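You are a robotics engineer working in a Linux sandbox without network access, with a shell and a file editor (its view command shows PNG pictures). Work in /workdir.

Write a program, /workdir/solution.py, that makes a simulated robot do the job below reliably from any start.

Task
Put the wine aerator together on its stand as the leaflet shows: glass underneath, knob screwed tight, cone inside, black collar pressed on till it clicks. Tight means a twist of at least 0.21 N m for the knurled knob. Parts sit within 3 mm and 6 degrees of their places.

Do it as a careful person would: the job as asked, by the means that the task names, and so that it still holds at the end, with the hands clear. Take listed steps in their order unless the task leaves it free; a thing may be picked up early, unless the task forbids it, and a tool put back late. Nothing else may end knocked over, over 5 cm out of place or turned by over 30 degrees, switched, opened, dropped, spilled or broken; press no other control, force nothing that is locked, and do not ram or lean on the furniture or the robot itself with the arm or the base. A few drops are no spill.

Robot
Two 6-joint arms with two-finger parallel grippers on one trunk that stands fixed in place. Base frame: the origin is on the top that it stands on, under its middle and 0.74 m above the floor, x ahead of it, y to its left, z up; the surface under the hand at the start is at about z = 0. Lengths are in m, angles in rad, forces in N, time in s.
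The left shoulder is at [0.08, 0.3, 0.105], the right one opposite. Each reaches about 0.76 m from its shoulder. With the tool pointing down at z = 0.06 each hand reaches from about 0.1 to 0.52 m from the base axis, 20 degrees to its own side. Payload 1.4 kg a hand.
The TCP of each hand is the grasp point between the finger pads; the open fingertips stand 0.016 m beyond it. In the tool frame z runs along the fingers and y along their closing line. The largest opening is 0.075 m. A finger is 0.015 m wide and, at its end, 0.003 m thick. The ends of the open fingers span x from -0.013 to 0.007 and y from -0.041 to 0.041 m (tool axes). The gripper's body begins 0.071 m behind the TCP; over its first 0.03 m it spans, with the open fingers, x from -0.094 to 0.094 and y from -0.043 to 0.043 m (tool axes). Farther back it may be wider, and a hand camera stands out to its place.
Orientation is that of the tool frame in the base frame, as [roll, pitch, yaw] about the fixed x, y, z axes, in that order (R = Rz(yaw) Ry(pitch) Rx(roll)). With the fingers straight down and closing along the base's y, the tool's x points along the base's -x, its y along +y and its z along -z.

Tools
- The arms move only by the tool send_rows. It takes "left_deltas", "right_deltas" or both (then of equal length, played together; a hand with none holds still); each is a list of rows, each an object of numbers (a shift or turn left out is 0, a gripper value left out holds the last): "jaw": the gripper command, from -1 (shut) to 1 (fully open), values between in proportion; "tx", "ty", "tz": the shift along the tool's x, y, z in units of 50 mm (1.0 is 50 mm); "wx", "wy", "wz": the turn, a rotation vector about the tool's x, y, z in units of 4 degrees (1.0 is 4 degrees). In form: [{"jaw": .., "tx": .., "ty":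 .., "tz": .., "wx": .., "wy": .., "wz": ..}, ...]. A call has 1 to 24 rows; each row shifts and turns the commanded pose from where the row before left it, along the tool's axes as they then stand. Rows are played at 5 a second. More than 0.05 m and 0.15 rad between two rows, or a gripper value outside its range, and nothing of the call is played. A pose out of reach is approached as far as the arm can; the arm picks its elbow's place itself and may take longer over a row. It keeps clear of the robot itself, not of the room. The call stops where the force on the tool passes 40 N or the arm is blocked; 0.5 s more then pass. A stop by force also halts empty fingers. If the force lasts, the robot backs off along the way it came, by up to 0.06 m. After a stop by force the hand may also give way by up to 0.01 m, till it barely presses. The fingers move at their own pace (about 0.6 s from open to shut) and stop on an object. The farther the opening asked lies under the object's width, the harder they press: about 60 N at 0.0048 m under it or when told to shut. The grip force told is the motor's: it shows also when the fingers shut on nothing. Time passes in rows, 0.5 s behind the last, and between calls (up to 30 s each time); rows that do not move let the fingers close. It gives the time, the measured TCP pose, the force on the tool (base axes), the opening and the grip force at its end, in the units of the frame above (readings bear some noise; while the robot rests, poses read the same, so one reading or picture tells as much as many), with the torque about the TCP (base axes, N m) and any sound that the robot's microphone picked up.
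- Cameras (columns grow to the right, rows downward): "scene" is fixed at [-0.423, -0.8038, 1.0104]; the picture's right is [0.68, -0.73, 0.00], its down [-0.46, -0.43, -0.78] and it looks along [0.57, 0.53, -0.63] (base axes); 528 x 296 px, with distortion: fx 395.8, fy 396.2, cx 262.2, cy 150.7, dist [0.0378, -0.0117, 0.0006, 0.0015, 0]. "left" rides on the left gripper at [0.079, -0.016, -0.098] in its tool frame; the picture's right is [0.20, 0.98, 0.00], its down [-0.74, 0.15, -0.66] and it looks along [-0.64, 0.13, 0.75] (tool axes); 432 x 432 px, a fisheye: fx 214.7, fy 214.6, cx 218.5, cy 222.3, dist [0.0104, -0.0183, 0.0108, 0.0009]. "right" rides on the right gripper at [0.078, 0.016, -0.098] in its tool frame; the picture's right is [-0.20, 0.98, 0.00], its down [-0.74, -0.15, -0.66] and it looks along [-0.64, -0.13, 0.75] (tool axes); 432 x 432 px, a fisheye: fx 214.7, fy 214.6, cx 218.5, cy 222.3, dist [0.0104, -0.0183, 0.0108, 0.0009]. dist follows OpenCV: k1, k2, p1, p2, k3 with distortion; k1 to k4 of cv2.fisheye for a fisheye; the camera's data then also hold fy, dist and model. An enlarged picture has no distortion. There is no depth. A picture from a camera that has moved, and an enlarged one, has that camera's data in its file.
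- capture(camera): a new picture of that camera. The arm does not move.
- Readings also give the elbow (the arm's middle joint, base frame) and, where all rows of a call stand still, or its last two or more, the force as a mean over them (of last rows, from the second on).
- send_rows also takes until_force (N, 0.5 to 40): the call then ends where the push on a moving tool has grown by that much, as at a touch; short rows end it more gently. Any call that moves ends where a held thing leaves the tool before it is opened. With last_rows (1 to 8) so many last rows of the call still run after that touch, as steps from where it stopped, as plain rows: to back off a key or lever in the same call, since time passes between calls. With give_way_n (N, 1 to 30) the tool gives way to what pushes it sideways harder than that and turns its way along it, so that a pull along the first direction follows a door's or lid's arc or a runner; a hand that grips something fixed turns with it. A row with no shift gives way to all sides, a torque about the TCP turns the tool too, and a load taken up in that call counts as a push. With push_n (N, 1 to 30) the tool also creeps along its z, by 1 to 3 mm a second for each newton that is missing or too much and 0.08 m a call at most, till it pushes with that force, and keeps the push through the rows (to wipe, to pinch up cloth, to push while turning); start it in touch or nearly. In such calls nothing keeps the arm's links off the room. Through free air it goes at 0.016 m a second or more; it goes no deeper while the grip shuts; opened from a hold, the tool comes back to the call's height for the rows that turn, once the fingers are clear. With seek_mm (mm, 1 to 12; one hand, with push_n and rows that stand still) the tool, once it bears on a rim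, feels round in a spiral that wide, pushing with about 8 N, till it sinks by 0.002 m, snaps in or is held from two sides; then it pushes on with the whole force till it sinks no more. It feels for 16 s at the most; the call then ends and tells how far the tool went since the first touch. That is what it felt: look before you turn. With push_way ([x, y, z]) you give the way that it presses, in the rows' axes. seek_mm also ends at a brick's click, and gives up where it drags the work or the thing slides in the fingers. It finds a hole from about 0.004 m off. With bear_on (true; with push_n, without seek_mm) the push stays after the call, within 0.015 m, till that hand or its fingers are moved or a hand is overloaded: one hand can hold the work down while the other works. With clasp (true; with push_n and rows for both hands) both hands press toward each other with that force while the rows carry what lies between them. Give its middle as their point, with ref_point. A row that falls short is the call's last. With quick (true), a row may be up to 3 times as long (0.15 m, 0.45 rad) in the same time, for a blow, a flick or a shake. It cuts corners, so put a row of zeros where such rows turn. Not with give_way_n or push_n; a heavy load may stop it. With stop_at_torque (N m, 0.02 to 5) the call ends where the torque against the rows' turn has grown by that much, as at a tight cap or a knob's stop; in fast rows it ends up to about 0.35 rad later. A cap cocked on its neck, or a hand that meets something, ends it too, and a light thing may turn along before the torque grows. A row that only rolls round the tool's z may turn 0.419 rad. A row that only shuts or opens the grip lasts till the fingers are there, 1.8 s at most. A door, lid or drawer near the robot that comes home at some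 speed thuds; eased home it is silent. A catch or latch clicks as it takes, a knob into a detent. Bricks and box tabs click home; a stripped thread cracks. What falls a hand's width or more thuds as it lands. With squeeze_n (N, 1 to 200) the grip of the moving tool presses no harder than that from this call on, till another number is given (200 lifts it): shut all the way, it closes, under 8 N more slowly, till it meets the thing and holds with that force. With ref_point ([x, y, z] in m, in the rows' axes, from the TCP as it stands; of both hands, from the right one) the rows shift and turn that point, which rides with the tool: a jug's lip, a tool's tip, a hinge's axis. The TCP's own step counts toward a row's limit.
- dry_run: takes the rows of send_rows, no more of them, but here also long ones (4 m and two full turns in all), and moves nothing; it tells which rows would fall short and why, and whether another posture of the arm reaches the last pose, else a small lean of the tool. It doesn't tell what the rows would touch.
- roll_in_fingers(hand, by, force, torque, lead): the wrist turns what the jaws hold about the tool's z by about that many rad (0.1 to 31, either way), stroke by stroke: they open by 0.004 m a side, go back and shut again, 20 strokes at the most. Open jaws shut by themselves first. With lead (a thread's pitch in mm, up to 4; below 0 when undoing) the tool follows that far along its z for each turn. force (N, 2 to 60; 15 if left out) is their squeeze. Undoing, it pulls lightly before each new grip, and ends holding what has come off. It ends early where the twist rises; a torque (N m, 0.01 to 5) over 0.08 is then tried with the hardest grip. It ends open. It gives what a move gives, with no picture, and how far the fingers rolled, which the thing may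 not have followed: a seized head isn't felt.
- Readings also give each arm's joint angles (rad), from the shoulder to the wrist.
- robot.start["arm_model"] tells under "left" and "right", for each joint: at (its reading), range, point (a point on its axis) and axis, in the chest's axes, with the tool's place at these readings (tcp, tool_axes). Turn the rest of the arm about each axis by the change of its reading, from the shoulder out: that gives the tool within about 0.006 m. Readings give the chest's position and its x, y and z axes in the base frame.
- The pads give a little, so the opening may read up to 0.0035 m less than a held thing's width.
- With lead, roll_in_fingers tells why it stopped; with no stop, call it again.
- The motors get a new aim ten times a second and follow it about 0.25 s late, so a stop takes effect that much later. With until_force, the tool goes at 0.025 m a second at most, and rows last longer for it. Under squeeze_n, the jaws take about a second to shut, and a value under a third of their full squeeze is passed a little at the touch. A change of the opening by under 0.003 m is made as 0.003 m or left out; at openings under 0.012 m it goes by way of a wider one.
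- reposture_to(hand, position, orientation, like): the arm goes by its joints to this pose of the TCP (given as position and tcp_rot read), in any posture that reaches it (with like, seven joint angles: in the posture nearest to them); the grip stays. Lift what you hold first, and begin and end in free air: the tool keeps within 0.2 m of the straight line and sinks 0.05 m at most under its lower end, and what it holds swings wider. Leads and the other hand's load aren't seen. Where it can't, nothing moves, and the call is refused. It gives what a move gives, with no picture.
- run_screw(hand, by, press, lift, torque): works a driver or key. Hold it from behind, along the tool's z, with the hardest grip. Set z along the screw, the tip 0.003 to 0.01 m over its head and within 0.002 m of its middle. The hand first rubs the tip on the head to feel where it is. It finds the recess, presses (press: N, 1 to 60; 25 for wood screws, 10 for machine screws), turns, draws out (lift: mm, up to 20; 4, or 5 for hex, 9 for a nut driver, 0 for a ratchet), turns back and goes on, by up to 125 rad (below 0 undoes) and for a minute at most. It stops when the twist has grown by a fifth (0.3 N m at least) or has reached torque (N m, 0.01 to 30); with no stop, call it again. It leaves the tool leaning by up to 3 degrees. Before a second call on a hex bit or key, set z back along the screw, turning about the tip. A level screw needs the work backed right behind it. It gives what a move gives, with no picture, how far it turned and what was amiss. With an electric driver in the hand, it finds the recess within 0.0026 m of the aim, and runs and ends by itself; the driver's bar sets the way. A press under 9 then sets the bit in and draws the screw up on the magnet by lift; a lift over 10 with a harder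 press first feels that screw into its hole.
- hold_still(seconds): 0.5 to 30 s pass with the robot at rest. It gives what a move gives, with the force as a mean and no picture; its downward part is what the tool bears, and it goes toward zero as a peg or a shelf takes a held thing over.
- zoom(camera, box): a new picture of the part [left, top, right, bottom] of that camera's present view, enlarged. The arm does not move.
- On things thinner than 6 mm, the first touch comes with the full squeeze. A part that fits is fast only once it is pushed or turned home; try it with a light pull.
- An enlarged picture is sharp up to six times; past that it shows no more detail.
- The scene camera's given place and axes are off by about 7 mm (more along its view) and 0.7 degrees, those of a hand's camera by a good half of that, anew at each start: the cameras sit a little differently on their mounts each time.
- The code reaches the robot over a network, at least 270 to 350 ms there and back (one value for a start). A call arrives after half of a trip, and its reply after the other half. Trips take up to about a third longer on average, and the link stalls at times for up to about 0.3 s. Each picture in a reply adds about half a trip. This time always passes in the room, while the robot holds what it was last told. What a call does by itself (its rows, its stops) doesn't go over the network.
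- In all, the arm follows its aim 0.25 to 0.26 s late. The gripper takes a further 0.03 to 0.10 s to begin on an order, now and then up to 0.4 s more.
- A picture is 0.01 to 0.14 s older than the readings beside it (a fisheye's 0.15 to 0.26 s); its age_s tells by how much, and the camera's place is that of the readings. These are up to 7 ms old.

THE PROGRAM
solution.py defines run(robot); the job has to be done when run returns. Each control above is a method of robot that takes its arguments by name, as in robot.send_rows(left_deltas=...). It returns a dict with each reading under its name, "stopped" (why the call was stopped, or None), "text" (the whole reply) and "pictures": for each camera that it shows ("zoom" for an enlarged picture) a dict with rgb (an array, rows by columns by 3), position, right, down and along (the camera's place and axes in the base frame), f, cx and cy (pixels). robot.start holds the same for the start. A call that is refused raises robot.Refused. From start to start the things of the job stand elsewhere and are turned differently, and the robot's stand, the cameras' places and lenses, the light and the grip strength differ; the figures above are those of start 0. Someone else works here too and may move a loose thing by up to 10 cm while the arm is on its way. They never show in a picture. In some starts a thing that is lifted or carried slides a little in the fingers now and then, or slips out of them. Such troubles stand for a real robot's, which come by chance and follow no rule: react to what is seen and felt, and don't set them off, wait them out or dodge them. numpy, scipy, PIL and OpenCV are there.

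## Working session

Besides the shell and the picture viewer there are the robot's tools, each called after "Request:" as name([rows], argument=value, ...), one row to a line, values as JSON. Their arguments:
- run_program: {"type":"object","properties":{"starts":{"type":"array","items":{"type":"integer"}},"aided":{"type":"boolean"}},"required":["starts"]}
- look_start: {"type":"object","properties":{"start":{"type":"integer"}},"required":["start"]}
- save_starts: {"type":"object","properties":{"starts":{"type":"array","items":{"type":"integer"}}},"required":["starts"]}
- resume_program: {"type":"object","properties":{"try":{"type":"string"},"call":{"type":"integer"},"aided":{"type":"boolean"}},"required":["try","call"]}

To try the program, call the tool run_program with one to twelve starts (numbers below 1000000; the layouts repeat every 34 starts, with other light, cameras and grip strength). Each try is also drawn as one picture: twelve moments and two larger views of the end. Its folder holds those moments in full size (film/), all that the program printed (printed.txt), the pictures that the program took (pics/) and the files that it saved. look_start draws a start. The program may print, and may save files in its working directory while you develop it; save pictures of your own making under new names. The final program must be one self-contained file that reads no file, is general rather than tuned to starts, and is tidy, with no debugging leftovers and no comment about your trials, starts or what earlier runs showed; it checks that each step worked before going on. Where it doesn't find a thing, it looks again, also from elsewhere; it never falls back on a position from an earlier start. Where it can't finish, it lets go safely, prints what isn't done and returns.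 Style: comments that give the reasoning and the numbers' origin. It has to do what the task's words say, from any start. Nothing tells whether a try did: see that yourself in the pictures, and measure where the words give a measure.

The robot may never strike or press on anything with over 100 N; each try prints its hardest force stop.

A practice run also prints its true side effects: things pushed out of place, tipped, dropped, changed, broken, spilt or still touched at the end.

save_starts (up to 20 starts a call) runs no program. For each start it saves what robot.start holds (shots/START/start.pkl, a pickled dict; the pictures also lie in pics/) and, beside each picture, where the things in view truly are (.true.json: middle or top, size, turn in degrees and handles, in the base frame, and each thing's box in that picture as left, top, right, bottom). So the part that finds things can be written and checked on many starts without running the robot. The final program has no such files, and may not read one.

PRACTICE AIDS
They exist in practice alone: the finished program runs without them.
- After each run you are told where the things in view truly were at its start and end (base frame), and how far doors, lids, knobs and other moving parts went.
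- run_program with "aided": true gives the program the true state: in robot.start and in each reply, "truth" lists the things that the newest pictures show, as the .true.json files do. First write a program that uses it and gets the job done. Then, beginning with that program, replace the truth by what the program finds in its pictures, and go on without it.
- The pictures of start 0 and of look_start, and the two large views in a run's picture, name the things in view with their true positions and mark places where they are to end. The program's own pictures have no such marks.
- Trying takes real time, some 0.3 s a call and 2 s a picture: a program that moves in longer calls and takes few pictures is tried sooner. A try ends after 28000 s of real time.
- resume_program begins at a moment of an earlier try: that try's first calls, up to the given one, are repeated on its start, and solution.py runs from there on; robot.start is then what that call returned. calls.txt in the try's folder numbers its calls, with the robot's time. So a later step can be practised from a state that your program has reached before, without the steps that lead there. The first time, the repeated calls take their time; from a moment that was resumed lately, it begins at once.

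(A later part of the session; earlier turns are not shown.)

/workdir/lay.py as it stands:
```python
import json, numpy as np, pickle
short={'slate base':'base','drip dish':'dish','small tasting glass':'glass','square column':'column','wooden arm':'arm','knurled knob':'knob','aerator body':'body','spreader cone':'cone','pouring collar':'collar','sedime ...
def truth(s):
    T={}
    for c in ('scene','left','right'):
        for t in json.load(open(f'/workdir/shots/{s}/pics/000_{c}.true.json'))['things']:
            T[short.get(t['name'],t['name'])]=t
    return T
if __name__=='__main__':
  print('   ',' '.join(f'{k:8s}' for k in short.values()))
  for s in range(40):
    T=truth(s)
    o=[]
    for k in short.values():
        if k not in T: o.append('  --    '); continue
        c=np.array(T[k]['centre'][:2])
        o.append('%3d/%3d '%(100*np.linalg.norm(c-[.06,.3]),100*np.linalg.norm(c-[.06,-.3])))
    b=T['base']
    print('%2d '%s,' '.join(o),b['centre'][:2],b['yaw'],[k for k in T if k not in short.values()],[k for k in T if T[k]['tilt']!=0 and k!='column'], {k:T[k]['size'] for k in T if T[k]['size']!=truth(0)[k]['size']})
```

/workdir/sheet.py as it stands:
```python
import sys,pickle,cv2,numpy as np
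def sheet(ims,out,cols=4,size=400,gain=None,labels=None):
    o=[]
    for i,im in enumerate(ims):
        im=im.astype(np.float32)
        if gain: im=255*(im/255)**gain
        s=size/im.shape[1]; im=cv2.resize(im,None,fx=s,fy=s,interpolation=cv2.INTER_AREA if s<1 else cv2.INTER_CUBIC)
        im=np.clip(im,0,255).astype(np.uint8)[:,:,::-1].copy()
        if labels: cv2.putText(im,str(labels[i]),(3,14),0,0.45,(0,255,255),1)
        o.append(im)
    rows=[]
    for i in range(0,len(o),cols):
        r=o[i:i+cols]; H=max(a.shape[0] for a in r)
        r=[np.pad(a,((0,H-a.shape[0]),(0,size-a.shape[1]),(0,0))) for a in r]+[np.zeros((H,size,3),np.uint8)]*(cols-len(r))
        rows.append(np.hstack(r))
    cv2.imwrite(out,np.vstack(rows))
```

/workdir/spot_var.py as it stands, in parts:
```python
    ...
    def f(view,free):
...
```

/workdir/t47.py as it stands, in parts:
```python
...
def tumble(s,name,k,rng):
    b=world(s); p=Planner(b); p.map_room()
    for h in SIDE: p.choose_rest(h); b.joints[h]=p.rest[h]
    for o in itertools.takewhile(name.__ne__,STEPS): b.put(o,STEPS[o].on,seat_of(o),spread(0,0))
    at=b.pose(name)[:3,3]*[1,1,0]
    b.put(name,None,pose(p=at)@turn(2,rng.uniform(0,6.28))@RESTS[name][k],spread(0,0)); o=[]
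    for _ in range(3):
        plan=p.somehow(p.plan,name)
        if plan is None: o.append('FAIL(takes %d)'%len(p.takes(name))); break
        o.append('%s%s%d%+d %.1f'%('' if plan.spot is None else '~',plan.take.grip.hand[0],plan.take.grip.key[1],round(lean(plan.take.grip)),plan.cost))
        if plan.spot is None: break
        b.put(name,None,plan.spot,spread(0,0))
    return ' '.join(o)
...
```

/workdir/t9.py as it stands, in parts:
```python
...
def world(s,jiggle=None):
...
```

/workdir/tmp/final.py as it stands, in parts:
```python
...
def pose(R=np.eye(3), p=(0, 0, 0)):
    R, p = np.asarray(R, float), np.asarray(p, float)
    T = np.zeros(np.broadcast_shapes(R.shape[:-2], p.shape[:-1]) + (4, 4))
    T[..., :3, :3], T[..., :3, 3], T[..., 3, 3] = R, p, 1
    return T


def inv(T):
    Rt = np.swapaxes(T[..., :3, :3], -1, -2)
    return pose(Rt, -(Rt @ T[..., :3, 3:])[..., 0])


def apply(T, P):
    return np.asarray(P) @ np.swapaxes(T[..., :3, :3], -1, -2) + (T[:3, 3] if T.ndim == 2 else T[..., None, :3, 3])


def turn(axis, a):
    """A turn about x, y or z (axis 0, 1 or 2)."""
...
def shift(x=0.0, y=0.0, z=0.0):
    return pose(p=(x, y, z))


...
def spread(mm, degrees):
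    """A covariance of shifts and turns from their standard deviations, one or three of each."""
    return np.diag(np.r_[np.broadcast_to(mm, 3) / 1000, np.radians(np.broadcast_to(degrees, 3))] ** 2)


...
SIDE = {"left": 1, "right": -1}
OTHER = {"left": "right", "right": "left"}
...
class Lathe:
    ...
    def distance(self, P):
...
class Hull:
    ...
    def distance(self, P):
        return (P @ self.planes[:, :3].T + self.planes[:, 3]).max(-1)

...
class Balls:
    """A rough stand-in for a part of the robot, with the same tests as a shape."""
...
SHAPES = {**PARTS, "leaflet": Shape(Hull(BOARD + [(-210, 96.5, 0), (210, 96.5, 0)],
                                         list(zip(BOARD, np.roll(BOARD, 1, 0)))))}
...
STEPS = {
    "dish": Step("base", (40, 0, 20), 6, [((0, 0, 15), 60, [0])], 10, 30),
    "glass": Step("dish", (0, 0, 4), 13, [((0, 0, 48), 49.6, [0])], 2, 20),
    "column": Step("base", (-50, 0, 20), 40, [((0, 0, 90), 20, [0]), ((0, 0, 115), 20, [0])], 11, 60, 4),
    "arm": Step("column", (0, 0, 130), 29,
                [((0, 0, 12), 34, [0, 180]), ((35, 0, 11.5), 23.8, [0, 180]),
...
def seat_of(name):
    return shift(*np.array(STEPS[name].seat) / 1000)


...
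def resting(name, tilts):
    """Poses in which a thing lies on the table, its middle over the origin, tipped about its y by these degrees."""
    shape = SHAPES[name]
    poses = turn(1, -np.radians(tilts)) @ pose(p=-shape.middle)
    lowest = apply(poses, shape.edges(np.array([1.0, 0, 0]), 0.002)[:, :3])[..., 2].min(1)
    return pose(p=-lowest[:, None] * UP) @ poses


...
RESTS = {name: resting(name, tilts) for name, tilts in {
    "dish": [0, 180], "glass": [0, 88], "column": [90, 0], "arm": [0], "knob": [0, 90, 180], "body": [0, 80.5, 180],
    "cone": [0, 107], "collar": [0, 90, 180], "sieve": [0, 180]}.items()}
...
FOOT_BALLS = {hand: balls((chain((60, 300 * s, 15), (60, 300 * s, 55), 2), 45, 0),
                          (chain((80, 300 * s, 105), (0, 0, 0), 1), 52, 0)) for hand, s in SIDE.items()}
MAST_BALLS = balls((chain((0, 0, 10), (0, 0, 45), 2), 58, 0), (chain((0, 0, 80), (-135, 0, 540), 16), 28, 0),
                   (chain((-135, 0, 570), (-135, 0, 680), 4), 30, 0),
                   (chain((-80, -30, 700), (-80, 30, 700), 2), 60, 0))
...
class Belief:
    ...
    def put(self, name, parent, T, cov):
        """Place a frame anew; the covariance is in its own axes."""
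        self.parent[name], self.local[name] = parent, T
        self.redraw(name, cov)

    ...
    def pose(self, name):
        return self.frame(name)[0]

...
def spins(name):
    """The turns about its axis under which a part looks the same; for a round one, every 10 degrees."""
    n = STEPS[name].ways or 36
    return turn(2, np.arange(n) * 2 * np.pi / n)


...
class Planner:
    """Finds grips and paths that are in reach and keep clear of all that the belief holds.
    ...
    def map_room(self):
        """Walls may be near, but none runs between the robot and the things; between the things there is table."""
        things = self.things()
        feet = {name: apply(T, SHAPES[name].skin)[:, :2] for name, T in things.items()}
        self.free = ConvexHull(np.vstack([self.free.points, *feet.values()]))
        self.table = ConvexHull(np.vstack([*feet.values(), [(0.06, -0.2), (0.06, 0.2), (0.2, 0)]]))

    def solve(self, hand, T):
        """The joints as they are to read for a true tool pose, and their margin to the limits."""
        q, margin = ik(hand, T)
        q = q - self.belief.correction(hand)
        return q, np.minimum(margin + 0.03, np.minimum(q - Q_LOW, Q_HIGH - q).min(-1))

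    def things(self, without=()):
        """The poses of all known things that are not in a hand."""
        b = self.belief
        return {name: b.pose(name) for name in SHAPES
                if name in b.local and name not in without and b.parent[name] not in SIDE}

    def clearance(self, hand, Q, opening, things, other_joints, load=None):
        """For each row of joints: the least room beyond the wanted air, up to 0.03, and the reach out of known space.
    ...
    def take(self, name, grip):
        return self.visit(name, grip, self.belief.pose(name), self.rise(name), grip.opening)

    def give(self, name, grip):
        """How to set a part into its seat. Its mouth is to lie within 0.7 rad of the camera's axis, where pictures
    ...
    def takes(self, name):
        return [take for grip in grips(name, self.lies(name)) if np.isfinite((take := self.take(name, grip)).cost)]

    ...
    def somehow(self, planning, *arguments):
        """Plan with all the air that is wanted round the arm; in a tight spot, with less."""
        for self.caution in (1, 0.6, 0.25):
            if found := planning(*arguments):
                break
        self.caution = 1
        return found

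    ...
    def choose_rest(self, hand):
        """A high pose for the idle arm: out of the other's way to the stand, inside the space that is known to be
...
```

View /workdir/runs/051_start166/film.png

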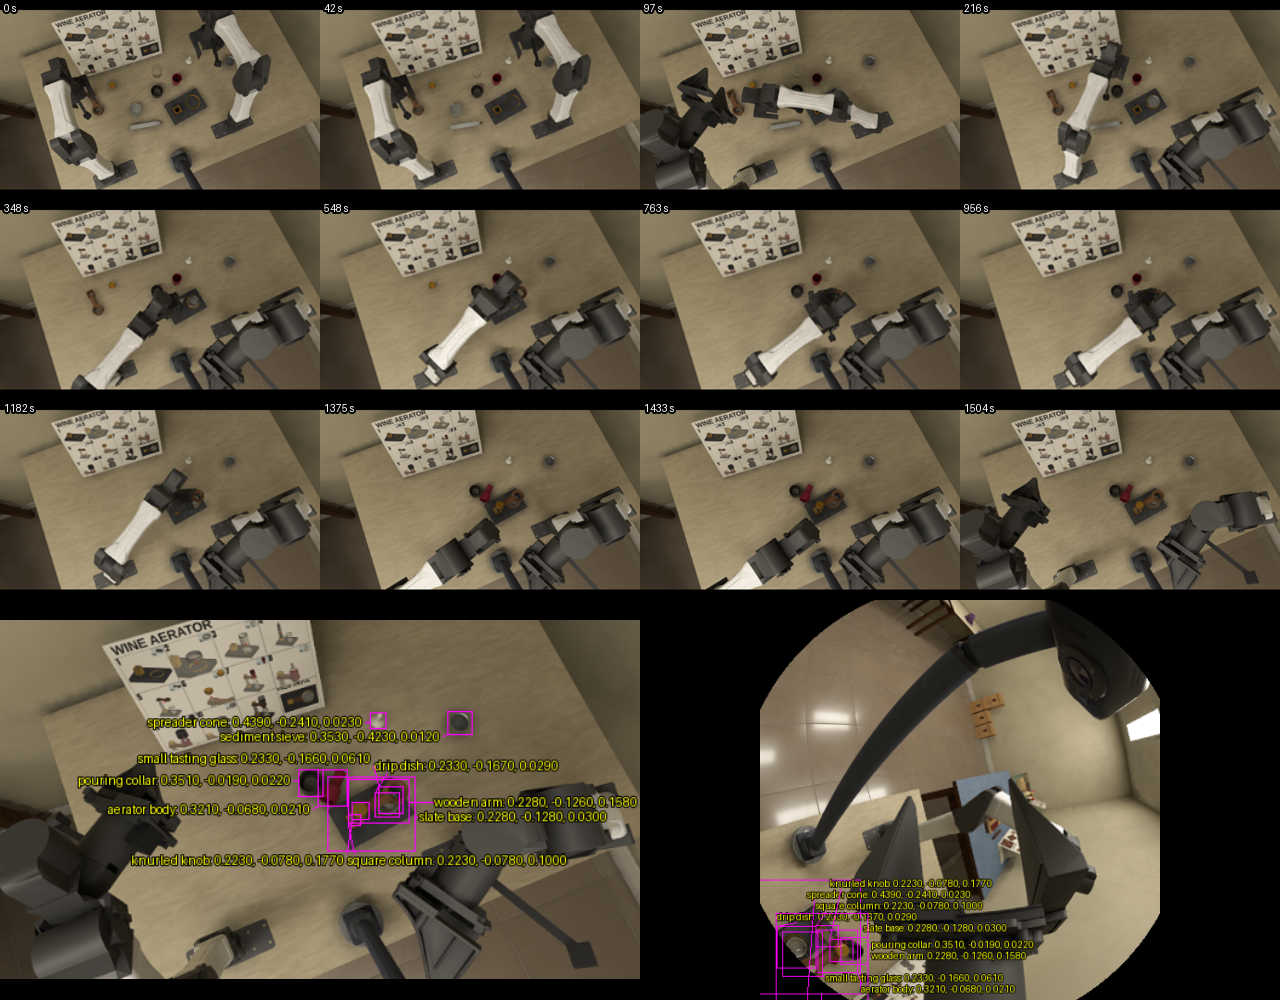

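View /workdir/runs/051_start160/film.png

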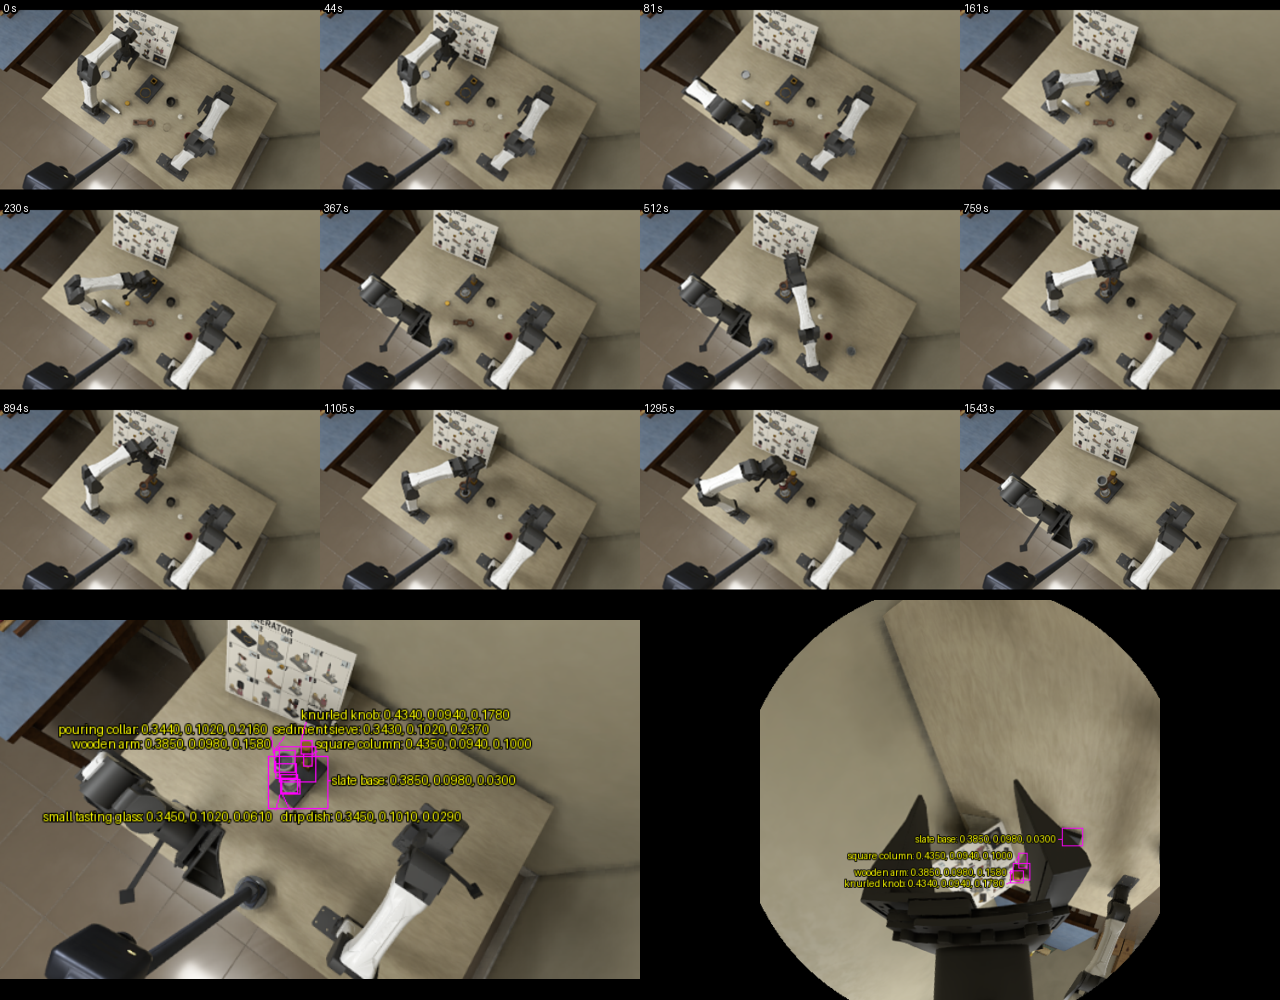

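```bash
cd /workdir; ls runs/051_start166 runs/051_start166/film; wc -l runs/051_start166/calls.txt; sed -n 1,5p runs/051_start166/calls.txt | cut -c1-200; grep -n "held thing" runs/051_start166/calls.txt | cut -c1-200; cat t9.py t37.py
```

```text
runs/051_start166:
calls.txt
film
film.png
pics
printed.txt
solution.py

runs/051_start166/film:
00_0s.png
01_42s.png
02_97s.png
03_216s.png
04_348s.png
05_548s.png
06_763s.png
07_956s.png
08_1182s.png
09_1375s.png
10_1433s.png
11_1504s.png
769 runs/051_start166/calls.txt
1 0.2 s capture
2 0.9 s capture
3 1.6 s capture
4 2.3 s zoom
5 2.9 s zoom
from dev import *
import lay,time,sys
def world(s,jiggle=None):
    T=lay.truth(s)
    for k in (s+34,s-34):
        if 0<=k<40: T={**lay.truth(k),**T}
    r=pickle.load(open(f'shots/{s}/start.pkl','rb'))
    b=Belief()
    for h in SIDE: b.joints[h]=read_joints(r,h)
    for n,t in T.items(): b.put(n,None,truth_pose(t,n),spread(0,0))
    if s==13: b.put('sieve',None,shift(.40,-.35),spread(0,0))
    if s==25: b.put('body',None,shift(.35,-.32),spread(0,0))
    return b
def lean(g): return np.degrees(np.arctan2(np.cross(g.tool[:3,1],g.tool[:3,2])[2],-g.tool[2,2]))*-1
def simulate(s,verbose=False):
    b=world(s); op={'left':.075,'right':.075}; p=Planner(b); o=[]; t0=time.time(); p.map_room()
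    def go(h,q,name=None,tag=''):
        load=None if name is None else balls((apply(b.local[name],SHAPES[name].skin),3,4))
        if p.path(h,b.joints[h],q,op[h],load) is None: o.append('NOPATH'+tag)
        b.joints[h]=q
    for h in SIDE: p.choose_rest(h)
    o.append('rest '+' '.join('%d(%d)'%(np.degrees(p.rest[h][0]).round(),np.degrees(np.arccos(unit(apply(inv(fk(h,p.rest[h])@MOUNT[h]),b.pose('base')[:3,3]+.15*UP))[2]))) for h in SIDE))
    def room(h):
        if abs(b.joints[OTHER[h]]-p.rest[OTHER[h]]).max()>.1: go(OTHER[h],p.rest[OTHER[h]],tag='rest')
    def do(name,plan):
            st=STEPS[name]
            take,spot,give=plan.take,plan.spot,plan.give; g=take.grip; h=g.hand; room(h); op[h]=g.opening
            T=b.pose(name)@take.spin@g.tool; go(h,p.solve(h,moved_by(T,take.way))[0],tag='take')
            b.joints[h]=p.solve(h,moved_by(T,.03*UP))[0]; op[h]=g.width; b.put(name,h,inv(g.tool),spread(0,0))
            G=(b.pose(st.on)@seat_of(name) if spot is None else spot); T=G@give.spin@g.tool
            q0=p.solve(h,moved_by(T,UP*(st.depth/1000+HOVER if spot is None else .03)))[0]; q1=p.above(h,moved_by(T,UP*(st.depth/1000+HOVER if spot is None else .03)),g.width); up=fk(h,q1)[2,3]-fk(h,q0)[2,3]; o.append('up%.0f'%(1000*up)) if up<.025 else 0; go(h,q1,name,'give')
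            b.put(name,None,G,spread(0,0)); b.joints[h]=p.solve(h,moved_by(T,give.way))[0]; op[h]=g.parting
            o.append('%s%s%+d%s %.1f'%('' if spot is None else '^' if name=='column' and G[2,2]>.5 else '~',h[0],round(lean(g)),'' if name!='arm' else 'bmr'[int(round(g.width*1000))!=34 and 1+(g.width>.04)],plan.cost))
    for name in list(STEPS)[3:]:
        plan=p.rescue(name)
        if plan: o.append('RESCUE '+name); do(name,plan)
    for name,st in STEPS.items():
        for k in range(3):
            plan=p.plan(name)
            if plan is None: o.append('FAIL '+name); break
            do(name,plan)
            if plan.spot is None: break
        b.put(name,st.on,seat_of(name),spread(0,0))
        if name=='knob':
            v=p.strokes()
            if v is None: o.append('NOSTROKE')
            else:
                h=v.grip.hand; room(h); o.append('(%s%+d %d %.1f)'%(h[0],lean(v.grip),2*np.degrees(v.half),v.cost)); op[h]=v.grip.opening
                go(h,p.solve(h,moved_by(b.pose(name)@v.spin@v.grip.tool,v.way))[0],tag='knob')
    for h in SIDE: room(h)
    print('%2d'%s,' | '.join(o),'%.0fs'%(time.time()-t0),flush=True)
if __name__=='__main__':
  for s in [int(a) for a in sys.argv[1:]] or range(34): simulate(s)
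from t9 import *
def from_ck(path):
    d=pickle.load(open(path,'rb')); b=Belief(); b.__dict__.update(d['belief']); p=Planner(b); p.rest=d['planner']['rest']; p.free=ConvexHull(d['planner']['free']); p.table=ConvexHull(d['planner']['table']); return b,p
if __name__=='__main__':
  b,p=from_ck('runs/040_start13/ck_98.pkl'); name='dish'; T=b.pose(name); print(T[:3,3],{h:np.degrees(b.correction(h)).round(1) for h in SIDE})
  for g in grips(name):
    tool=T@spins(name)@g.tool; Q,m=p.solve(g.hand,tool)
    ok=m>.0
    if not ok.any(): continue
    r,o=p.clearance(g.hand,Q,g.opening,p.things(),p.rest[OTHER[g.hand]]); r[~ok]=-1; i=r.argmax()
    P,radii,air=arm_balls(g.hand,Q[i]+b.correction(g.hand),g.opening); own=len(UPPER_BALLS)+len(FORE_BALLS)
    gd=(guard_distance(P)-radii-air)[own:]; md=(Balls(MAST_BALLS[:12,:3],MAST_BALLS[:12,3]+.004).distance(P)-radii-air)
    print(g.hand,round(lean(g)),'n',ok.sum(),'room %.1f margin %.2f over %.2f'%(1000*r[i],m[i],o[i]),'guard %.1f (%d) mast %.1f (%d)'%(1000*gd.min(),gd.argmin(),1000*md.min(),md.argmin()-own),'take',p.take(name,g).cost)
```

```bash
cd /workdir && ls runs/051_start166/pics | tail -12; cat src/body.py; sed -n 1,60p dev.py
```

```text
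819_zoom.json
819_zoom.png
820_zoom.json
820_zoom.png
821_zoom.json
821_zoom.png
822_zoom.json
822_zoom.png
826_zoom.json
826_zoom.png
827_zoom.json
827_zoom.png


# ======================================================================================================================
# The robot's body
# ======================================================================================================================

def chain(a, b, n):
    """n points from a to b, which are given in mm."""
    return np.linspace(a, b, n) / 1000


# The gripper in tool axes, in mm, by the task's figures and as the cameras show it. A finger's y counts from its inner
# face; it has a wedge for the tip and one for the root.
TIP = [(5.4, 0, 16), (6.8, 2.4, 16), (-4.3, 0, 16), (-4.3, 2.4, 16),
       (7.2, 0.4, -15), (8, 7.3, -15), (-30.7, 0.8, -15), (-30.7, 5, -15)]
ROOT = TIP[4:] + [(7, 2.9, -50), (7.7, 22.3, -50), (-62, 2, -41), (-62, 12, -45), (-92, 2, -48), (-92, 22, -66),
                  (7, 22, -66), (7, 2, -66), (-92, 2, -66)]
FINGER_EDGES = [((5.4, -0.1, 16), (7.2, 0.4, -15)), ((7.2, 0.4, -15), (7, 2.9, -50)),
                ((6.8, 2.4, 16), (7.4, 4.6, 0)), ((7.4, 4.6, 0), (8, 7.3, -15)),
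                ((8, 7.3, -15), (7.7, 22.3, -50)), ((-4.3, -0.4, 16), (-42, 1.3, -28.2)),
                ((5.4, -0.1, 16), (6.8, 2.4, 16)), ((5.4, -0.1, 16), (-4.3, -0.4, 16))]
PALM = [(x, y, z) for x in (-94, 7) for y in (-43, 43) for z in (-66, -101)]
# The hand cameras as they are meant to sit: the mean of the places and axes that the robot gives for them.
MOUNT = {"left": pose(rot([-0.5997, -0.488, 1.3037]), [0.0786, -0.0163, -0.0973]),
         "right": pose(rot([-0.515, -0.6325, 1.6898]), [0.0787, 0.0163, -0.0985])}
# N m/rad: a joint's torque over how far it lags its command. The wrist's three are about ten times softer.
STIFFNESS = np.array([80, 80, 80, 10, 10, 7])


@functools.lru_cache(64)
def gripper(opening_mm, clear=False):
    def placed(points, side):
        return (np.array(points) + [0, opening_mm / 2, 0]) * [1, side, 1]

    tips = [Hull(placed(TIP, side), placed(FINGER_EDGES, side)) for side in (1, -1)]
    return Shape(*tips, *[Hull(placed(ROOT, side)) for side in (1, -1)], Hull(PALM), clear=clear)


def balls(*groups):
    """Rows of x, y, z, radius, and the air that is to be left round the ball; the last two are given in mm."""
    return np.vstack([np.c_[points, np.full(len(points), r / 1000), np.full(len(points), air / 1000)]
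                      for points, r, air in groups])


# For keeping clear, balls cover the robot as the cameras show it. The farther from the fingertips, whose place the
# hand's camera watches, the more air they get.
FINGER_BALLS = balls((chain((4.5, 1.5, 14.5), (-3, 1.5, 14.5), 2), 1.8, 1.5),
                     (chain((4.5, 2.5, 7), (4, 4, -15), 4), 3.3, 1.5), (chain((-8, 2, 7), (-27, 3, -15), 4), 2.8, 1.5),
                     (chain((1, 7, -26), (-2, 12, -55), 3), 9, 3), (chain((-35, 5, -28), (-83, 12, -57), 5), 9, 4),
                     (chain((-25, 10, -45), (-55, 12, -57), 2), 12, 3))
HAND_BALLS = balls(*[(chain((-8, y, -83), (-78, y, -83), 4), 20, 6) for y in (-27, 0, 27)],
                   (chain((-44, 0, -110), (-44, 0, -200), 4), 35, 10), (chain((0, 0, -118), (55, 0, -112), 3), 16, 6))
CAMERA_BALL = {hand: balls((chain((83, -20 * s, -108), (0, 0, 0), 1), 20, 8)) for hand, s in SIDE.items()}
UPPER_BALLS = balls((chain((0, 0, 90), (0, 0, 264), 5), 42, 15))
FORE_BALLS = balls((chain((-60, 0, 40), (-60, 0, 245), 6), 36, 15))
WRIST_BALLS = balls((chain((-50, 0, 74), (0, 0, 74), 2), 36, 12))
FOOT_BALLS = {hand: balls((chain((60, 300 * s, 15), (60, 300 * s, 55), 2), 45, 0),
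                          (chain((80, 300 * s, 105), (0, 0, 0), 1), 52, 0)) for hand, s in SIDE.items()}
MAST_BALLS = balls((chain((0, 0, 10), (0, 0, 45), 2), 58, 0), (chain((0, 0, 80), (-135, 0, 540), 16), 28, 0),
                   (chain((-135, 0, 570), (-135, 0, 680), 4), 30, 0),
                   (chain((-80, -30, 700), (-80, 30, 700), 2), 60, 0))


def guard_distance(P):
    """How far points are from the arms' feet and shoulders, as large as the robot's own guard takes them to be.

    The box and the ball are where dry_run begins to refuse."""
    P = np.stack([P[..., 0], abs(P[..., 1]) - 0.3, P[..., 2]], -1)
    foot = np.linalg.norm(np.maximum(abs(P - [0.055, 0, 0]) - [0.045, 0.11, 0.064], 0), axis=-1)
    return np.minimum(foot, np.linalg.norm(P - [0.08, 0, 0.105], axis=-1) - 0.066)


def arm_balls(hand, q, opening, load=None):
    """Centres, radii and wanted air of the balls that cover an arm; load holds more of them in tool axes."""
    a, b, c, _, e = links(hand, q)
    finger = FINGER_BALLS + [0, opening / 2, 0, 0, 0]
    tool = np.vstack([finger, finger * [1, -1, 1, 1, 1], HAND_BALLS, CAMERA_BALL[hand]]
                     + ([] if load is None else [load]))
    groups = ((a, UPPER_BALLS), (b, FORE_BALLS), (c, WRIST_BALLS), (e, tool))
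    table = np.vstack([g for _, g in groups])
    return np.concatenate([apply(T, g[:, :3]) for T, g in groups], -2), table[:, 3], table[:, 4]
import sys,pickle,os
from sheet import sheet
def load(*names):
    for n in names: exec(compile(open(f'/workdir/{n}.py').read(),f'/workdir/{n}.py','exec'),globals())
load('src/kin','src/cam','exp/util')
def rect(v,T,xr,yr,ppm=5,grid=10,gamma=0.7):
    """picture of the plane z=0 of frame T, x right, y up, in mm"""
    xs=np.arange(xr[0],xr[1],1/ppm); ys=np.arange(yr[1],yr[0],-1/ppm)
    X,Y=np.meshgrid(xs,ys); u=v.project(apply(T,np.stack([X,Y,0*X],-1).reshape(-1,3)/1000)).reshape(X.shape+(2,)).astype(np.float32)
    im=cv2.remap(v.rgb,u[...,0],u[...,1],cv2.INTER_CUBIC); im=(255*(im/255)**gamma).astype(np.uint8); o=im.copy()
    for x in range(int(np.ceil(xr[0]/grid))*grid,int(xr[1]),grid):
        c=int(round((x-xr[0])*ppm)); o[:,c]=(0,255,255); cv2.putText(im,str(x),(c+2,12),0,0.4,(0,0,255),1); cv2.putText(o,str(x),(c+2,12),0,0.4,(0,0,255),1)
    for y in range(int(np.ceil(yr[0]/grid+1e-6))*grid,int(yr[1]),grid):
        c=int(round((yr[1]-y)*ppm)); o[c]=(0,255,255); cv2.putText(im,str(y),(0,c-2),0,0.4,(0,0,255),1); cv2.putText(o,str(y),(0,c-2),0,0.4,(0,0,255),1)
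    return cv2.addWeighted(im,0.7,o,0.3,0)
load('src/shape','src/parts','src/spec','src/body','src/fit','src/belief','src/plan','src/rig','src/spot','src/find','src/job')
def truth_pose(t,name):
    s=SHAPES[name]; R=turn(2,np.radians(t['yaw']))
    if name=='column' and t['tilt']>45: R=R@turn(1,-np.pi/2)
    return pose(p=t['centre'])@R@pose(p=-s.middle)
def overlay(v,items,k=2,gamma=0.7,others=()):
    im=cv2.resize((255*(v.rgb/255)**gamma).astype(np.uint8),None,fx=k,fy=k,interpolation=cv2.INTER_CUBIC)
    for i,(s,T) in enumerate(items):
        E=outline(v,s,T,others,3.0); u=(v.project(apply(T,E[:,:3]))+0.5)*k-0.5
        for p in u: cv2.circle(im,(int(p[0]*16),int(p[1]*16)),12,[(0,255,0),(255,0,255),(0,255,255),(255,128,0)][i%4],-1,cv2.LINE_AA,4)
    return im
def cam_cov(v,T,pos=0.004,ang=0.05):
    # uncertainty of a thing's pose that follows from the camera's
    d=T[:3,3]-v.T[:3,3]; A=np.eye(6); A[:3,3:]=-np.cross(np.eye(3),d)
    return A@np.diag([pos**2]*3+[ang**2]*3)@A.T
```

```bash
cd /workdir && export OMP_NUM_THREADS=1 OPENBLAS_NUM_THREADS=1; python - <<'E'
from sheet import sheet
import glob,cv2,numpy as np
fs=sorted(glob.glob('runs/051_start166/pics/*_zoom.png'))[-26:-14]
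ims=[cv2.resize(cv2.imread(f),(300,260)) for f in fs]
cv2.imwrite('tmp/a.png',np.vstack([np.hstack(ims[i:i+4]) for i in (0,4,8)]))
print([f.split('/')[-1] for f in fs])
E
```

```text
['794_zoom.png', '795_zoom.png', '796_zoom.png', '799_zoom.png', '800_zoom.png', '801_zoom.png', '802_zoom.png', '803_zoom.png', '804_zoom.png', '806_zoom.png', '807_zoom.png', '808_zoom.png']
```

View /workdir/tmp/a.png

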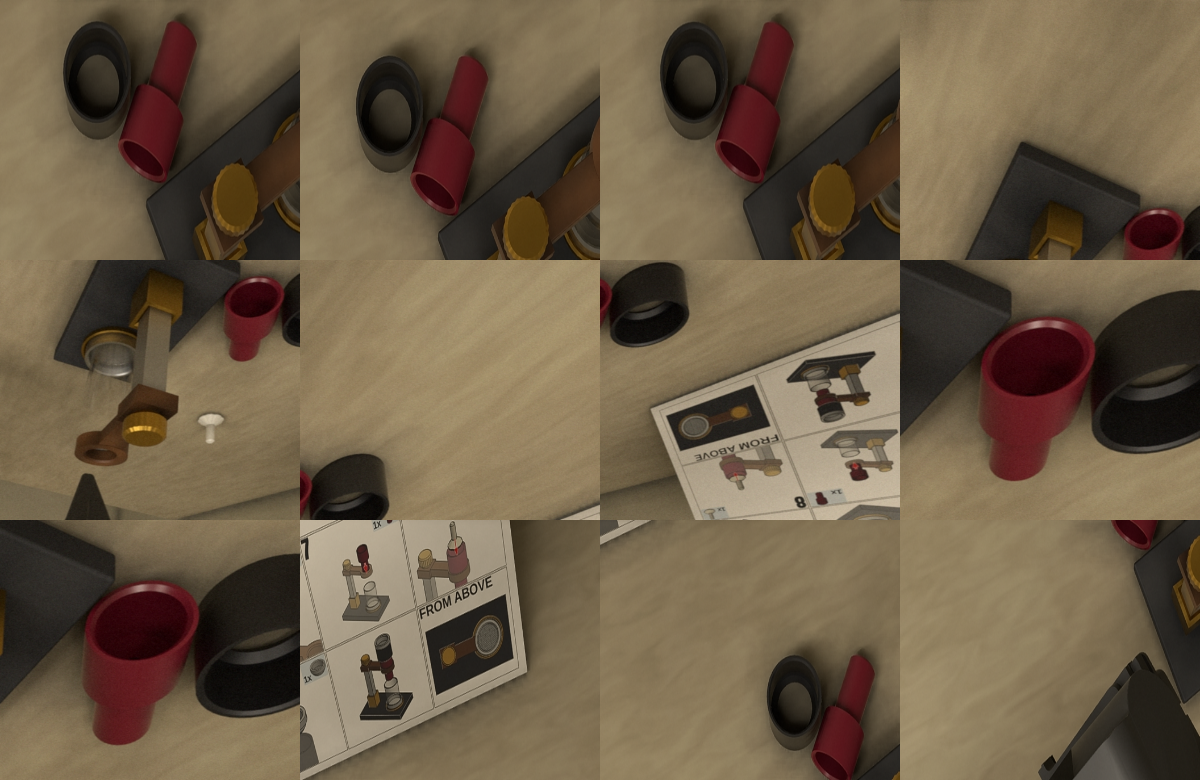

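```bash
cd /workdir && export OMP_NUM_THREADS=1 OPENBLAS_NUM_THREADS=1; cat > t54.py <<'E'
from t9 import *
def w166():
    b=world(166%34); p=Planner(b); p.map_room()
    for h in SIDE: p.choose_rest(h); b.joints[h]=p.rest[h]
    for o in itertools.takewhile('body'.__ne__,STEPS): b.put(o,STEPS[o].on,seat_of(o),spread(0,0))
    b.put('collar',None,shift(.351,-.019),spread(0,0))
    for a in (0,np.pi):
        T=pose(p=[.321,-.068,0])@turn(2,np.radians(145)+a)@RESTS['body'][1]
        if T[0,2]<0: break
    b.put('body',None,T,spread(0,0)); return b,p
if __name__=='__main__':
    b,p=w166(); T=b.pose('body'); print(T.round(3))
    for z,w in ((70,46),(40,29.6),(30,29.6),(20,29.6)):
      for hand in SIDE:
        o=[]
        for l in range(-150,151,10):
            tool=shift(z=z/1000)@turn(1,np.pi-np.radians(l))@shift(z=-.004)
            Q,m=p.solve(hand,T@spins('body')@tool); ok=m>.05
            if not ok.any(): continue
            r,_=p.clearance(hand,Q,w/1000+.018,p.things(),p.rest[OTHER[hand]]); r[~ok]=-1
            if r.max()>-.004: o.append((l,round(1000*float(r.max()),1)))
        print(z,hand,o)
    print([(t.grip.key,round(t.cost,1)) for t in p.takes('body')]); print(p.somehow(p.plan,'body'))
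E
python t54.py
```

```text
[[ 0.135  0.574 -0.808  0.356]
 [-0.095  0.819  0.566 -0.092]
 [ 0.986  0.     0.165  0.014]
 [ 0.     0.     0.     1.   ]]
70 left []
70 right []
40 left [(-70, -2.8), (-60, -3.7)]
40 right [(-120, -3.9), (-110, -2.0), (-100, -2.2), (-90, -2.7), (-80, -2.5), (-70, -2.8), (-60, -3.7), (100, -1.9), (110, -1.8)]
30 left []
30 right [(-120, -1.5), (-110, -1.2), (-100, -1.3), (-90, -1.3), (-80, -1.7), (-70, -2.9), (90, -3.9), (100, -1.1)]
20 left []
20 right [(-120, -0.9), (-110, 2.5), (-100, 2.1), (-90, -0.5), (-80, -0.2), (-70, -1.9), (90, -0.8), (100, -1.1)]
[]
None
```

```bash
cd /workdir && export OMP_NUM_THREADS=1 OPENBLAS_NUM_THREADS=1; cat > t55.py <<'E'
from dev import *
for n in ('dish','glass','knob','body','cone','collar','sieve'):
    s=SHAPES[n]; r,z=np.meshgrid(np.arange(.00025,.04,.0005),np.arange(.00025,.09,.0005)); P=np.c_[r.ravel(),0*r.ravel(),z.ravel()]
    ins=s.distance(P)<0; c=(P[ins,2]*P[ins,0]).sum()/P[ins,0].sum()
    t=np.arange(0,180.1,.5); T=resting(n,t); h=apply(T,np.array([[0,0,c]]))[:,0,2]
    mx=[t[i] for i in range(1,len(t)-1) if h[i]>h[i-1] and h[i]>=h[i+1]]; mn=[t[i] for i in range(1,len(t)-1) if h[i]<h[i-1] and h[i]<=h[i+1]]
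    print(n,'com %.1f'%(1000*c),'max',[float(x) for x in mx],'min',[float(x) for x in mn])
E
python t55.py; cat src/spot.py | sed -n 1,170p | grep -n "RESTS\|tumbled\|def " ; sed -n '/^def rivals/,$p' src/spot.py
```

```text
dish com 5.8 max [82.0, 110.5] min [90.0]
glass com 27.4 max [40.0, 151.0] min [88.0]
knob com 12.2 max [42.0, 69.0, 114.5] min [50.0, 90.0]
body com 41.0 max [19.0, 153.0] min [80.5]
cone com 11.9 max [62.0, 173.0] min [107.0]
collar com 19.0 max [56.0, 131.5] min [90.0]
sieve com 10.8 max [113.5] min []
27:def table_grid(step):
36:def turnable(name, T):
41:def shadow(view, clouds):
51:def sample(view, image, P):
57:def tints(view, free):
76:def facing(name, poses, eye):
85:def swatch(name):
95:def search_step(name):
100:def bareness(view, free, tint, like, name, T):
112:def sightings(view, free, tint, name, rests, wanted, strictness):
160:def rivals(name, T, tumbled):
167:                      for kind in kinds for rest in RESTS[kind][:3 if tumbled else 1]
def rivals(name, T, tumbled):
    """What else a sighting could be: a long thing end for end, the dish for the sieve, a fallen part upside down."""
    pivots = apply(T, [SHAPES[name].middle, *PIVOTS.get(name, [])])
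    flipped = [(name, pose(p=p) @ turn(2, np.pi) @ pose(p=-p) @ T)
               for p in pivots if turnable(name, T) and name != "leaflet"]
    kinds = ("dish", "sieve") if name in ("dish", "sieve") else (name,)
    return flipped + [(kind, moved_by(rest, pivots[0] * [1, 1, 0]))
                      for kind in kinds for rest in RESTS[kind][:3 if tumbled else 1]
                      if not turnable(kind, rest) and (kind != name or rest[:3, 2] @ T[:3, 2] < 0.9)]
```

```bash
cd /workdir && export OMP_NUM_THREADS=1 OPENBLAS_NUM_THREADS=1; cat > t56.py <<'E'
from t9 import *
# Monte Carlo: a part falls somewhere between its place and the stand, perhaps against a neighbour
def scene(s,name,tilt,rng):
    b=world(s); p=Planner(b); p.map_room()
    for h in SIDE: p.choose_rest(h); b.joints[h]=p.rest[h]
    for o in itertools.takewhile(name.__ne__,STEPS): b.put(o,STEPS[o].on,seat_of(o),spread(0,0))
    a,c=b.pose(name)[:3,3],b.pose('base')[:3,3]; things=p.things([name])
    robot=np.vstack([MAST_BALLS[:2],*FOOT_BALLS.values()])
    while True:
        at=(a+(c-a)*rng.uniform(0,.6)+rng.normal(size=3)*.04)*[1,1,0]
        T=pose(p=at)@turn(2,rng.uniform(0,6.28))@resting(name,[tilt])[0]; P=apply(T,SHAPES[name].skin)
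        gap=min([SHAPES[n].distance(apply(inv(U),P)).min() for n,U in things.items()]+[SHAPES[name].distance(apply(inv(T)@U,SHAPES[n].skin)).min() for n,U in things.items()]+[Balls(robot[:,:3],robot[:,3]).distance(P).min()])
        if gap>0: break
    b.put(name,None,T,spread(0,0)); return b,p,gap
def solve(b,p,name):
    o=[]
    for _ in range(5):
        plan=p.somehow(p.plan,name); who=name
        if plan is None and hasattr(p,'make_way'):
            r=p.make_way(name)
            if r: who,plan=r
        if plan is None: return False,' '.join(o+['FAIL(takes %d)'%len(p.takes(name))])
        o.append('%s%s%s%d%+d'%('' if who==name else who,'' if plan.spot is None else '~%d'%np.degrees(np.arccos(np.clip((plan.spot@plan.give.spin)[2,2],-1,1))),plan.take.grip.hand[0],plan.take.grip.key[1],plan.take.grip.key[3]))
        if plan.spot is None: return True,' '.join(o)
        b.put(who,None,plan.spot,spread(0,0))
    return False,' '.join(o+['LOOP'])
if __name__=='__main__':
  N=int(sys.argv[1])
  for name,tilt in [(a.split(':')[0],float(a.split(':')[1])) for a in sys.argv[2:]]:
    rng=np.random.default_rng(1); R=[]; t0=time.time()
    for s in range(N):
        b,p,gap=scene(s,name,tilt,rng); ok,o=solve(b,p,name); R.append((ok,o if ok else '[%d gap%.0f] '%(s,gap*1000)+o))
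    print(name,tilt,'%d/%d'%(sum(r[0] for r in R),N),'%.0fs'%(time.time()-t0),' | '.join(r[1] for r in R),flush=True)
E
(python t56.py 20 body:80.5 cone:107 glass:88 > tmp/mc_a0.txt 2>&1 &) ; python t56.py 20 knob:90 collar:90 knob:50 > tmp/mc_b0.txt 2>&1; sleep 45; cat tmp/mc_a0.txt tmp/mc_b0.txt
```

```text
body 80.5 20/20 10s r0+48 | r0+53 | r0+76 | l0+88 | r0+76 | r0+43 | r0+53 | r0-42 | r0+60 | r0+68 | r0+43 | r0-70 | l0+68 | r0+68 | r0+76 | r0+68 | r0+68 | r0-55 | r0-42 | r0+60
cone 107.0 17/20 30s ~38r1+88 r0+36 | ~38r1-85 l0+48 | ~34r1+76 r0+36 | [3 gap9] FAIL(takes 0) | ~34l1+76 l0+36 | [5 gap162] FAIL(takes 0) | ~38l1+88 l0+36 | ~34r1+76 l0+36 | ~38r1+88 l0+36 | ~38r1+88 r0+36 | ~28l1-70 r0+48 | ~34r1+76 r0+36 | [12 gap91] FAIL(takes 0) | ~38r1+88 r0+36 | ~28r1-70 l0+43 | ~38r1-85 r0+28 | ~28r1-70 r0+36 | ~38r1+88 l0+36 | ~38r1+88 r0+36 | ~38r1+88 r0+36
glass 88.0 15/20 17s ~88r0+88 r0+48 | r0-42 | r0+60 | ~88r0-85 l0+68 | ~88l0+88 l0+53 | ~0r0-55 r0+36 | r0-42 | ~88r0+88 r0+48 | r0+53 | r0+68 | [10 gap2] FAIL(takes 0) | r0+68 | r0-55 | [13 gap6] FAIL(takes 0) | [14 gap64] FAIL(takes 0) | ~88r0+88 r0+68 | [16 gap15] FAIL(takes 0) | l0-55 | [18 gap13] FAIL(takes 0) | ~88r0-85 r0-55
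knob 90.0 19/20 7s l0+76 | l0+60 | [2 gap9] FAIL(takes 0) | r0+60 | l0+76 | r0+76 | l0-55 | l0+53 | l0-42 | r0+53 | l0+88 | l0-55 | l0-70 | r0+88 | l0-55 | r0+88 | l0+88 | l0+88 | r0+68 | l0+53
collar 90.0 18/20 8s r0+88 | l0+53 | r0+48 | r0+48 | r0+88 | l0-55 | r0+60 | r0+53 | r0+76 | r0+53 | r0-70 | l0+88 | l0+48 | r0+68 | [14 gap169] FAIL(takes 0) | r0+76 | r0-55 | r0+68 | r0+68 | [19 gap95] FAIL(takes 0)
knob 50.0 20/20 12s l0+36 | l0+53 | l0+88 | r0+28 | l0+36 | r0+36 | r0+53 | l0+36 | r0+88 | r0+28 | l0+53 | ~0l0-5 r0+28 | l0-55 | r0+48 | l0+36 | r0+43 | l0+43 | l0+53 | r0+43 | l0+36
```

```bash
cd /workdir && export OMP_NUM_THREADS=1 OPENBLAS_NUM_THREADS=1; (python t9.py > tmp/t9_before.txt 2>&1); cat ed.py; tail -3 tmp/t9_before.txt; sed -n 112,158p src/spot.py; grep -n "RESTS\|releases\|FALLEN" src/*.py | cut -c1-140
```

```text
def sub(path,a,b,n=1):
    s=open(path).read(); assert s.count(a)==n,(path,a,s.count(a)); open(path,'w').write(s.replace(a,b))
31 rest 0(63) 0(58) | l+10 1.1 | r+28 2.0 | l+76 4.7 | l+48b 2.9 | r+28 1.1 | (l+36 100 2.3) | l+36 0.8 | r+36 0.6 | l+36 0.7 | l+43 0.9 11s
32 rest -15(59) 90(36) | l+10 1.4 | r+28 0.7 | l+76 6.8 | up0 | l+28m 4.0 | l+28 0.5 | (r+36 100 2.3) | l+36 0.6 | l+36 0.4 | l+43 0.9 | l+43 0.7 10s
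33 rest 90(54) 15(45) | l+10 1.8 | l+28 0.8 | l+76 6.6 | l+28m 3.8 | r+36 0.4 | (r+43 100 2.5) | r+43 1.9 | r+43 0.6 | l+36 0.7 | l+36 0.9 11s
def sightings(view, free, tint, name, rests, wanted, strictness):
    """Up to three likely poses of a thing on the wanted spots: first by its colours, then also by its edges.

    Half of what shows of it must have its colours. The leaflet must also turn its face to the camera."""
    shape, eye, step = SHAPES[name], view.T[:3, 3], search_step(name)
    low, high = COLOURS[name]
    odd = (abs(tint) > [0.12, 0.04, 0.05]).any(2) | shape.clear
    like = free & odd & ((tint > low) & (tint < high)).all(2)
    pixels = step * view.f[0] / np.median(np.linalg.norm(wanted - eye, axis=1))
    patchy = cv2.blur(like.astype(np.float32), (int(6 * pixels) | 1,) * 2) > 0.1
    spots = table_grid(step)
    spots = spots[cKDTree(wanted).query(spots)[0] < 0.03 + 3 * step]
    found = []
    for rest in rests:
        P = spots[sample(view, patchy, spots + apply(rest, shape.middle))]
        n = int(5 * shape.radius / step) if turnable(name, rest) else 1
        for T in turn(2, np.arange(n) * 2 * np.pi / n) @ rest:
            shown, share = sample(view, np.dstack([free, like]), P[:, None] + apply(T, swatch(name))).mean(1).T
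            good = (shown > (0.4 if name == "leaflet" else 0.7)) & (share > 0.5 * shown)
            if name == "leaflet":
                good &= unit(eye - P) @ T[:3, :3] @ [0, -0.89, 0.45] > 0.3
            found.append((moved_by(T, P[good]), share[good] / shown[good]))
    poses, score = map(np.concatenate, zip(*found))
    if not len(poses):
        return []
    poses = facing(name, poses, eye)
    # Nothing stands where the robot's mast and feet do.
    score *= shape.distance(apply(inv(poses), [(0, 0, 0.01), (0.06, 0.3, 0.01), (0.06, -0.3, 0.01)])).min(1) > 0.02
    # Poses that show the camera about the same side share one outline.
    eyes = apply(inv(poses), eye[None])[:, 0]
    sides = np.unique(np.rint(3 * unit(eyes - shape.middle)), axis=0, return_inverse=True)[1]
    for side in np.unique(sides):
        group = sides == side
        E = visible_edges(shape, eyes[group].mean(0), step)
        score[group] *= edge_scores(view, E, poses[group], float(np.clip(2 ** np.round(np.log2(pixels / 2)), 1, 16)))
    ends = apply(poses, [shape.low, shape.high] * np.array([name in TURNED, name == "leaflet", 1]))
    best, least = [], 0.02
    for _ in range(12):
        i = score.argmax()
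        # At full strictness 58 % of the table round it must be bare, and less with each look that finds nothing.
        if (score[i] > least and len(best) < 3
                and bareness(view, free, tint, like, name, poses[i]) > 2.2 * strictness - 1.62):
            best.append(poses[i])
            least = max(least, 0.6 * score[i])
        score[np.linalg.norm(ends - ends[i], axis=2).max(1) < 2 * step + 0.5 * shape.radius] = 0
    return best

src/find.py:195:            rests = RESTS[name][:3 if tumbled else 1]
src/plan.py:75:    for k, (bite, width, turns) in enumerate(step.bites + (FALLEN_BITES.get(name, []) if steep else [])):
src/plan.py:84:def releases(name, grip):
src/plan.py:247:        rests = RESTS[name][:2 if self.lies(name) else 1]
src/plan.py:264:                turns = releases(name, v.grip)[::1 if STEPS[name].ways else 2]
src/plan.py:273:            give = self.visit(name, grip, poses[i], 0.03, grip.opening, releases(name, grip))
src/spec.py:32:FALLEN_BITES = {"body": [((0, 0, 30), 29.6, [0])], "cone": [((0, 0, 23), 12, [0])]}
src/spec.py:64:RESTS = {name: resting(name, tilts) for name, tilts in {
src/spec.py:67:RESTS.update({"base": np.eye(4)[None], "leaflet": np.eye(4)[None]})
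src/spot.py:167:                      for kind in kinds for rest in RESTS[kind][:3 if tumbled else 1]
```

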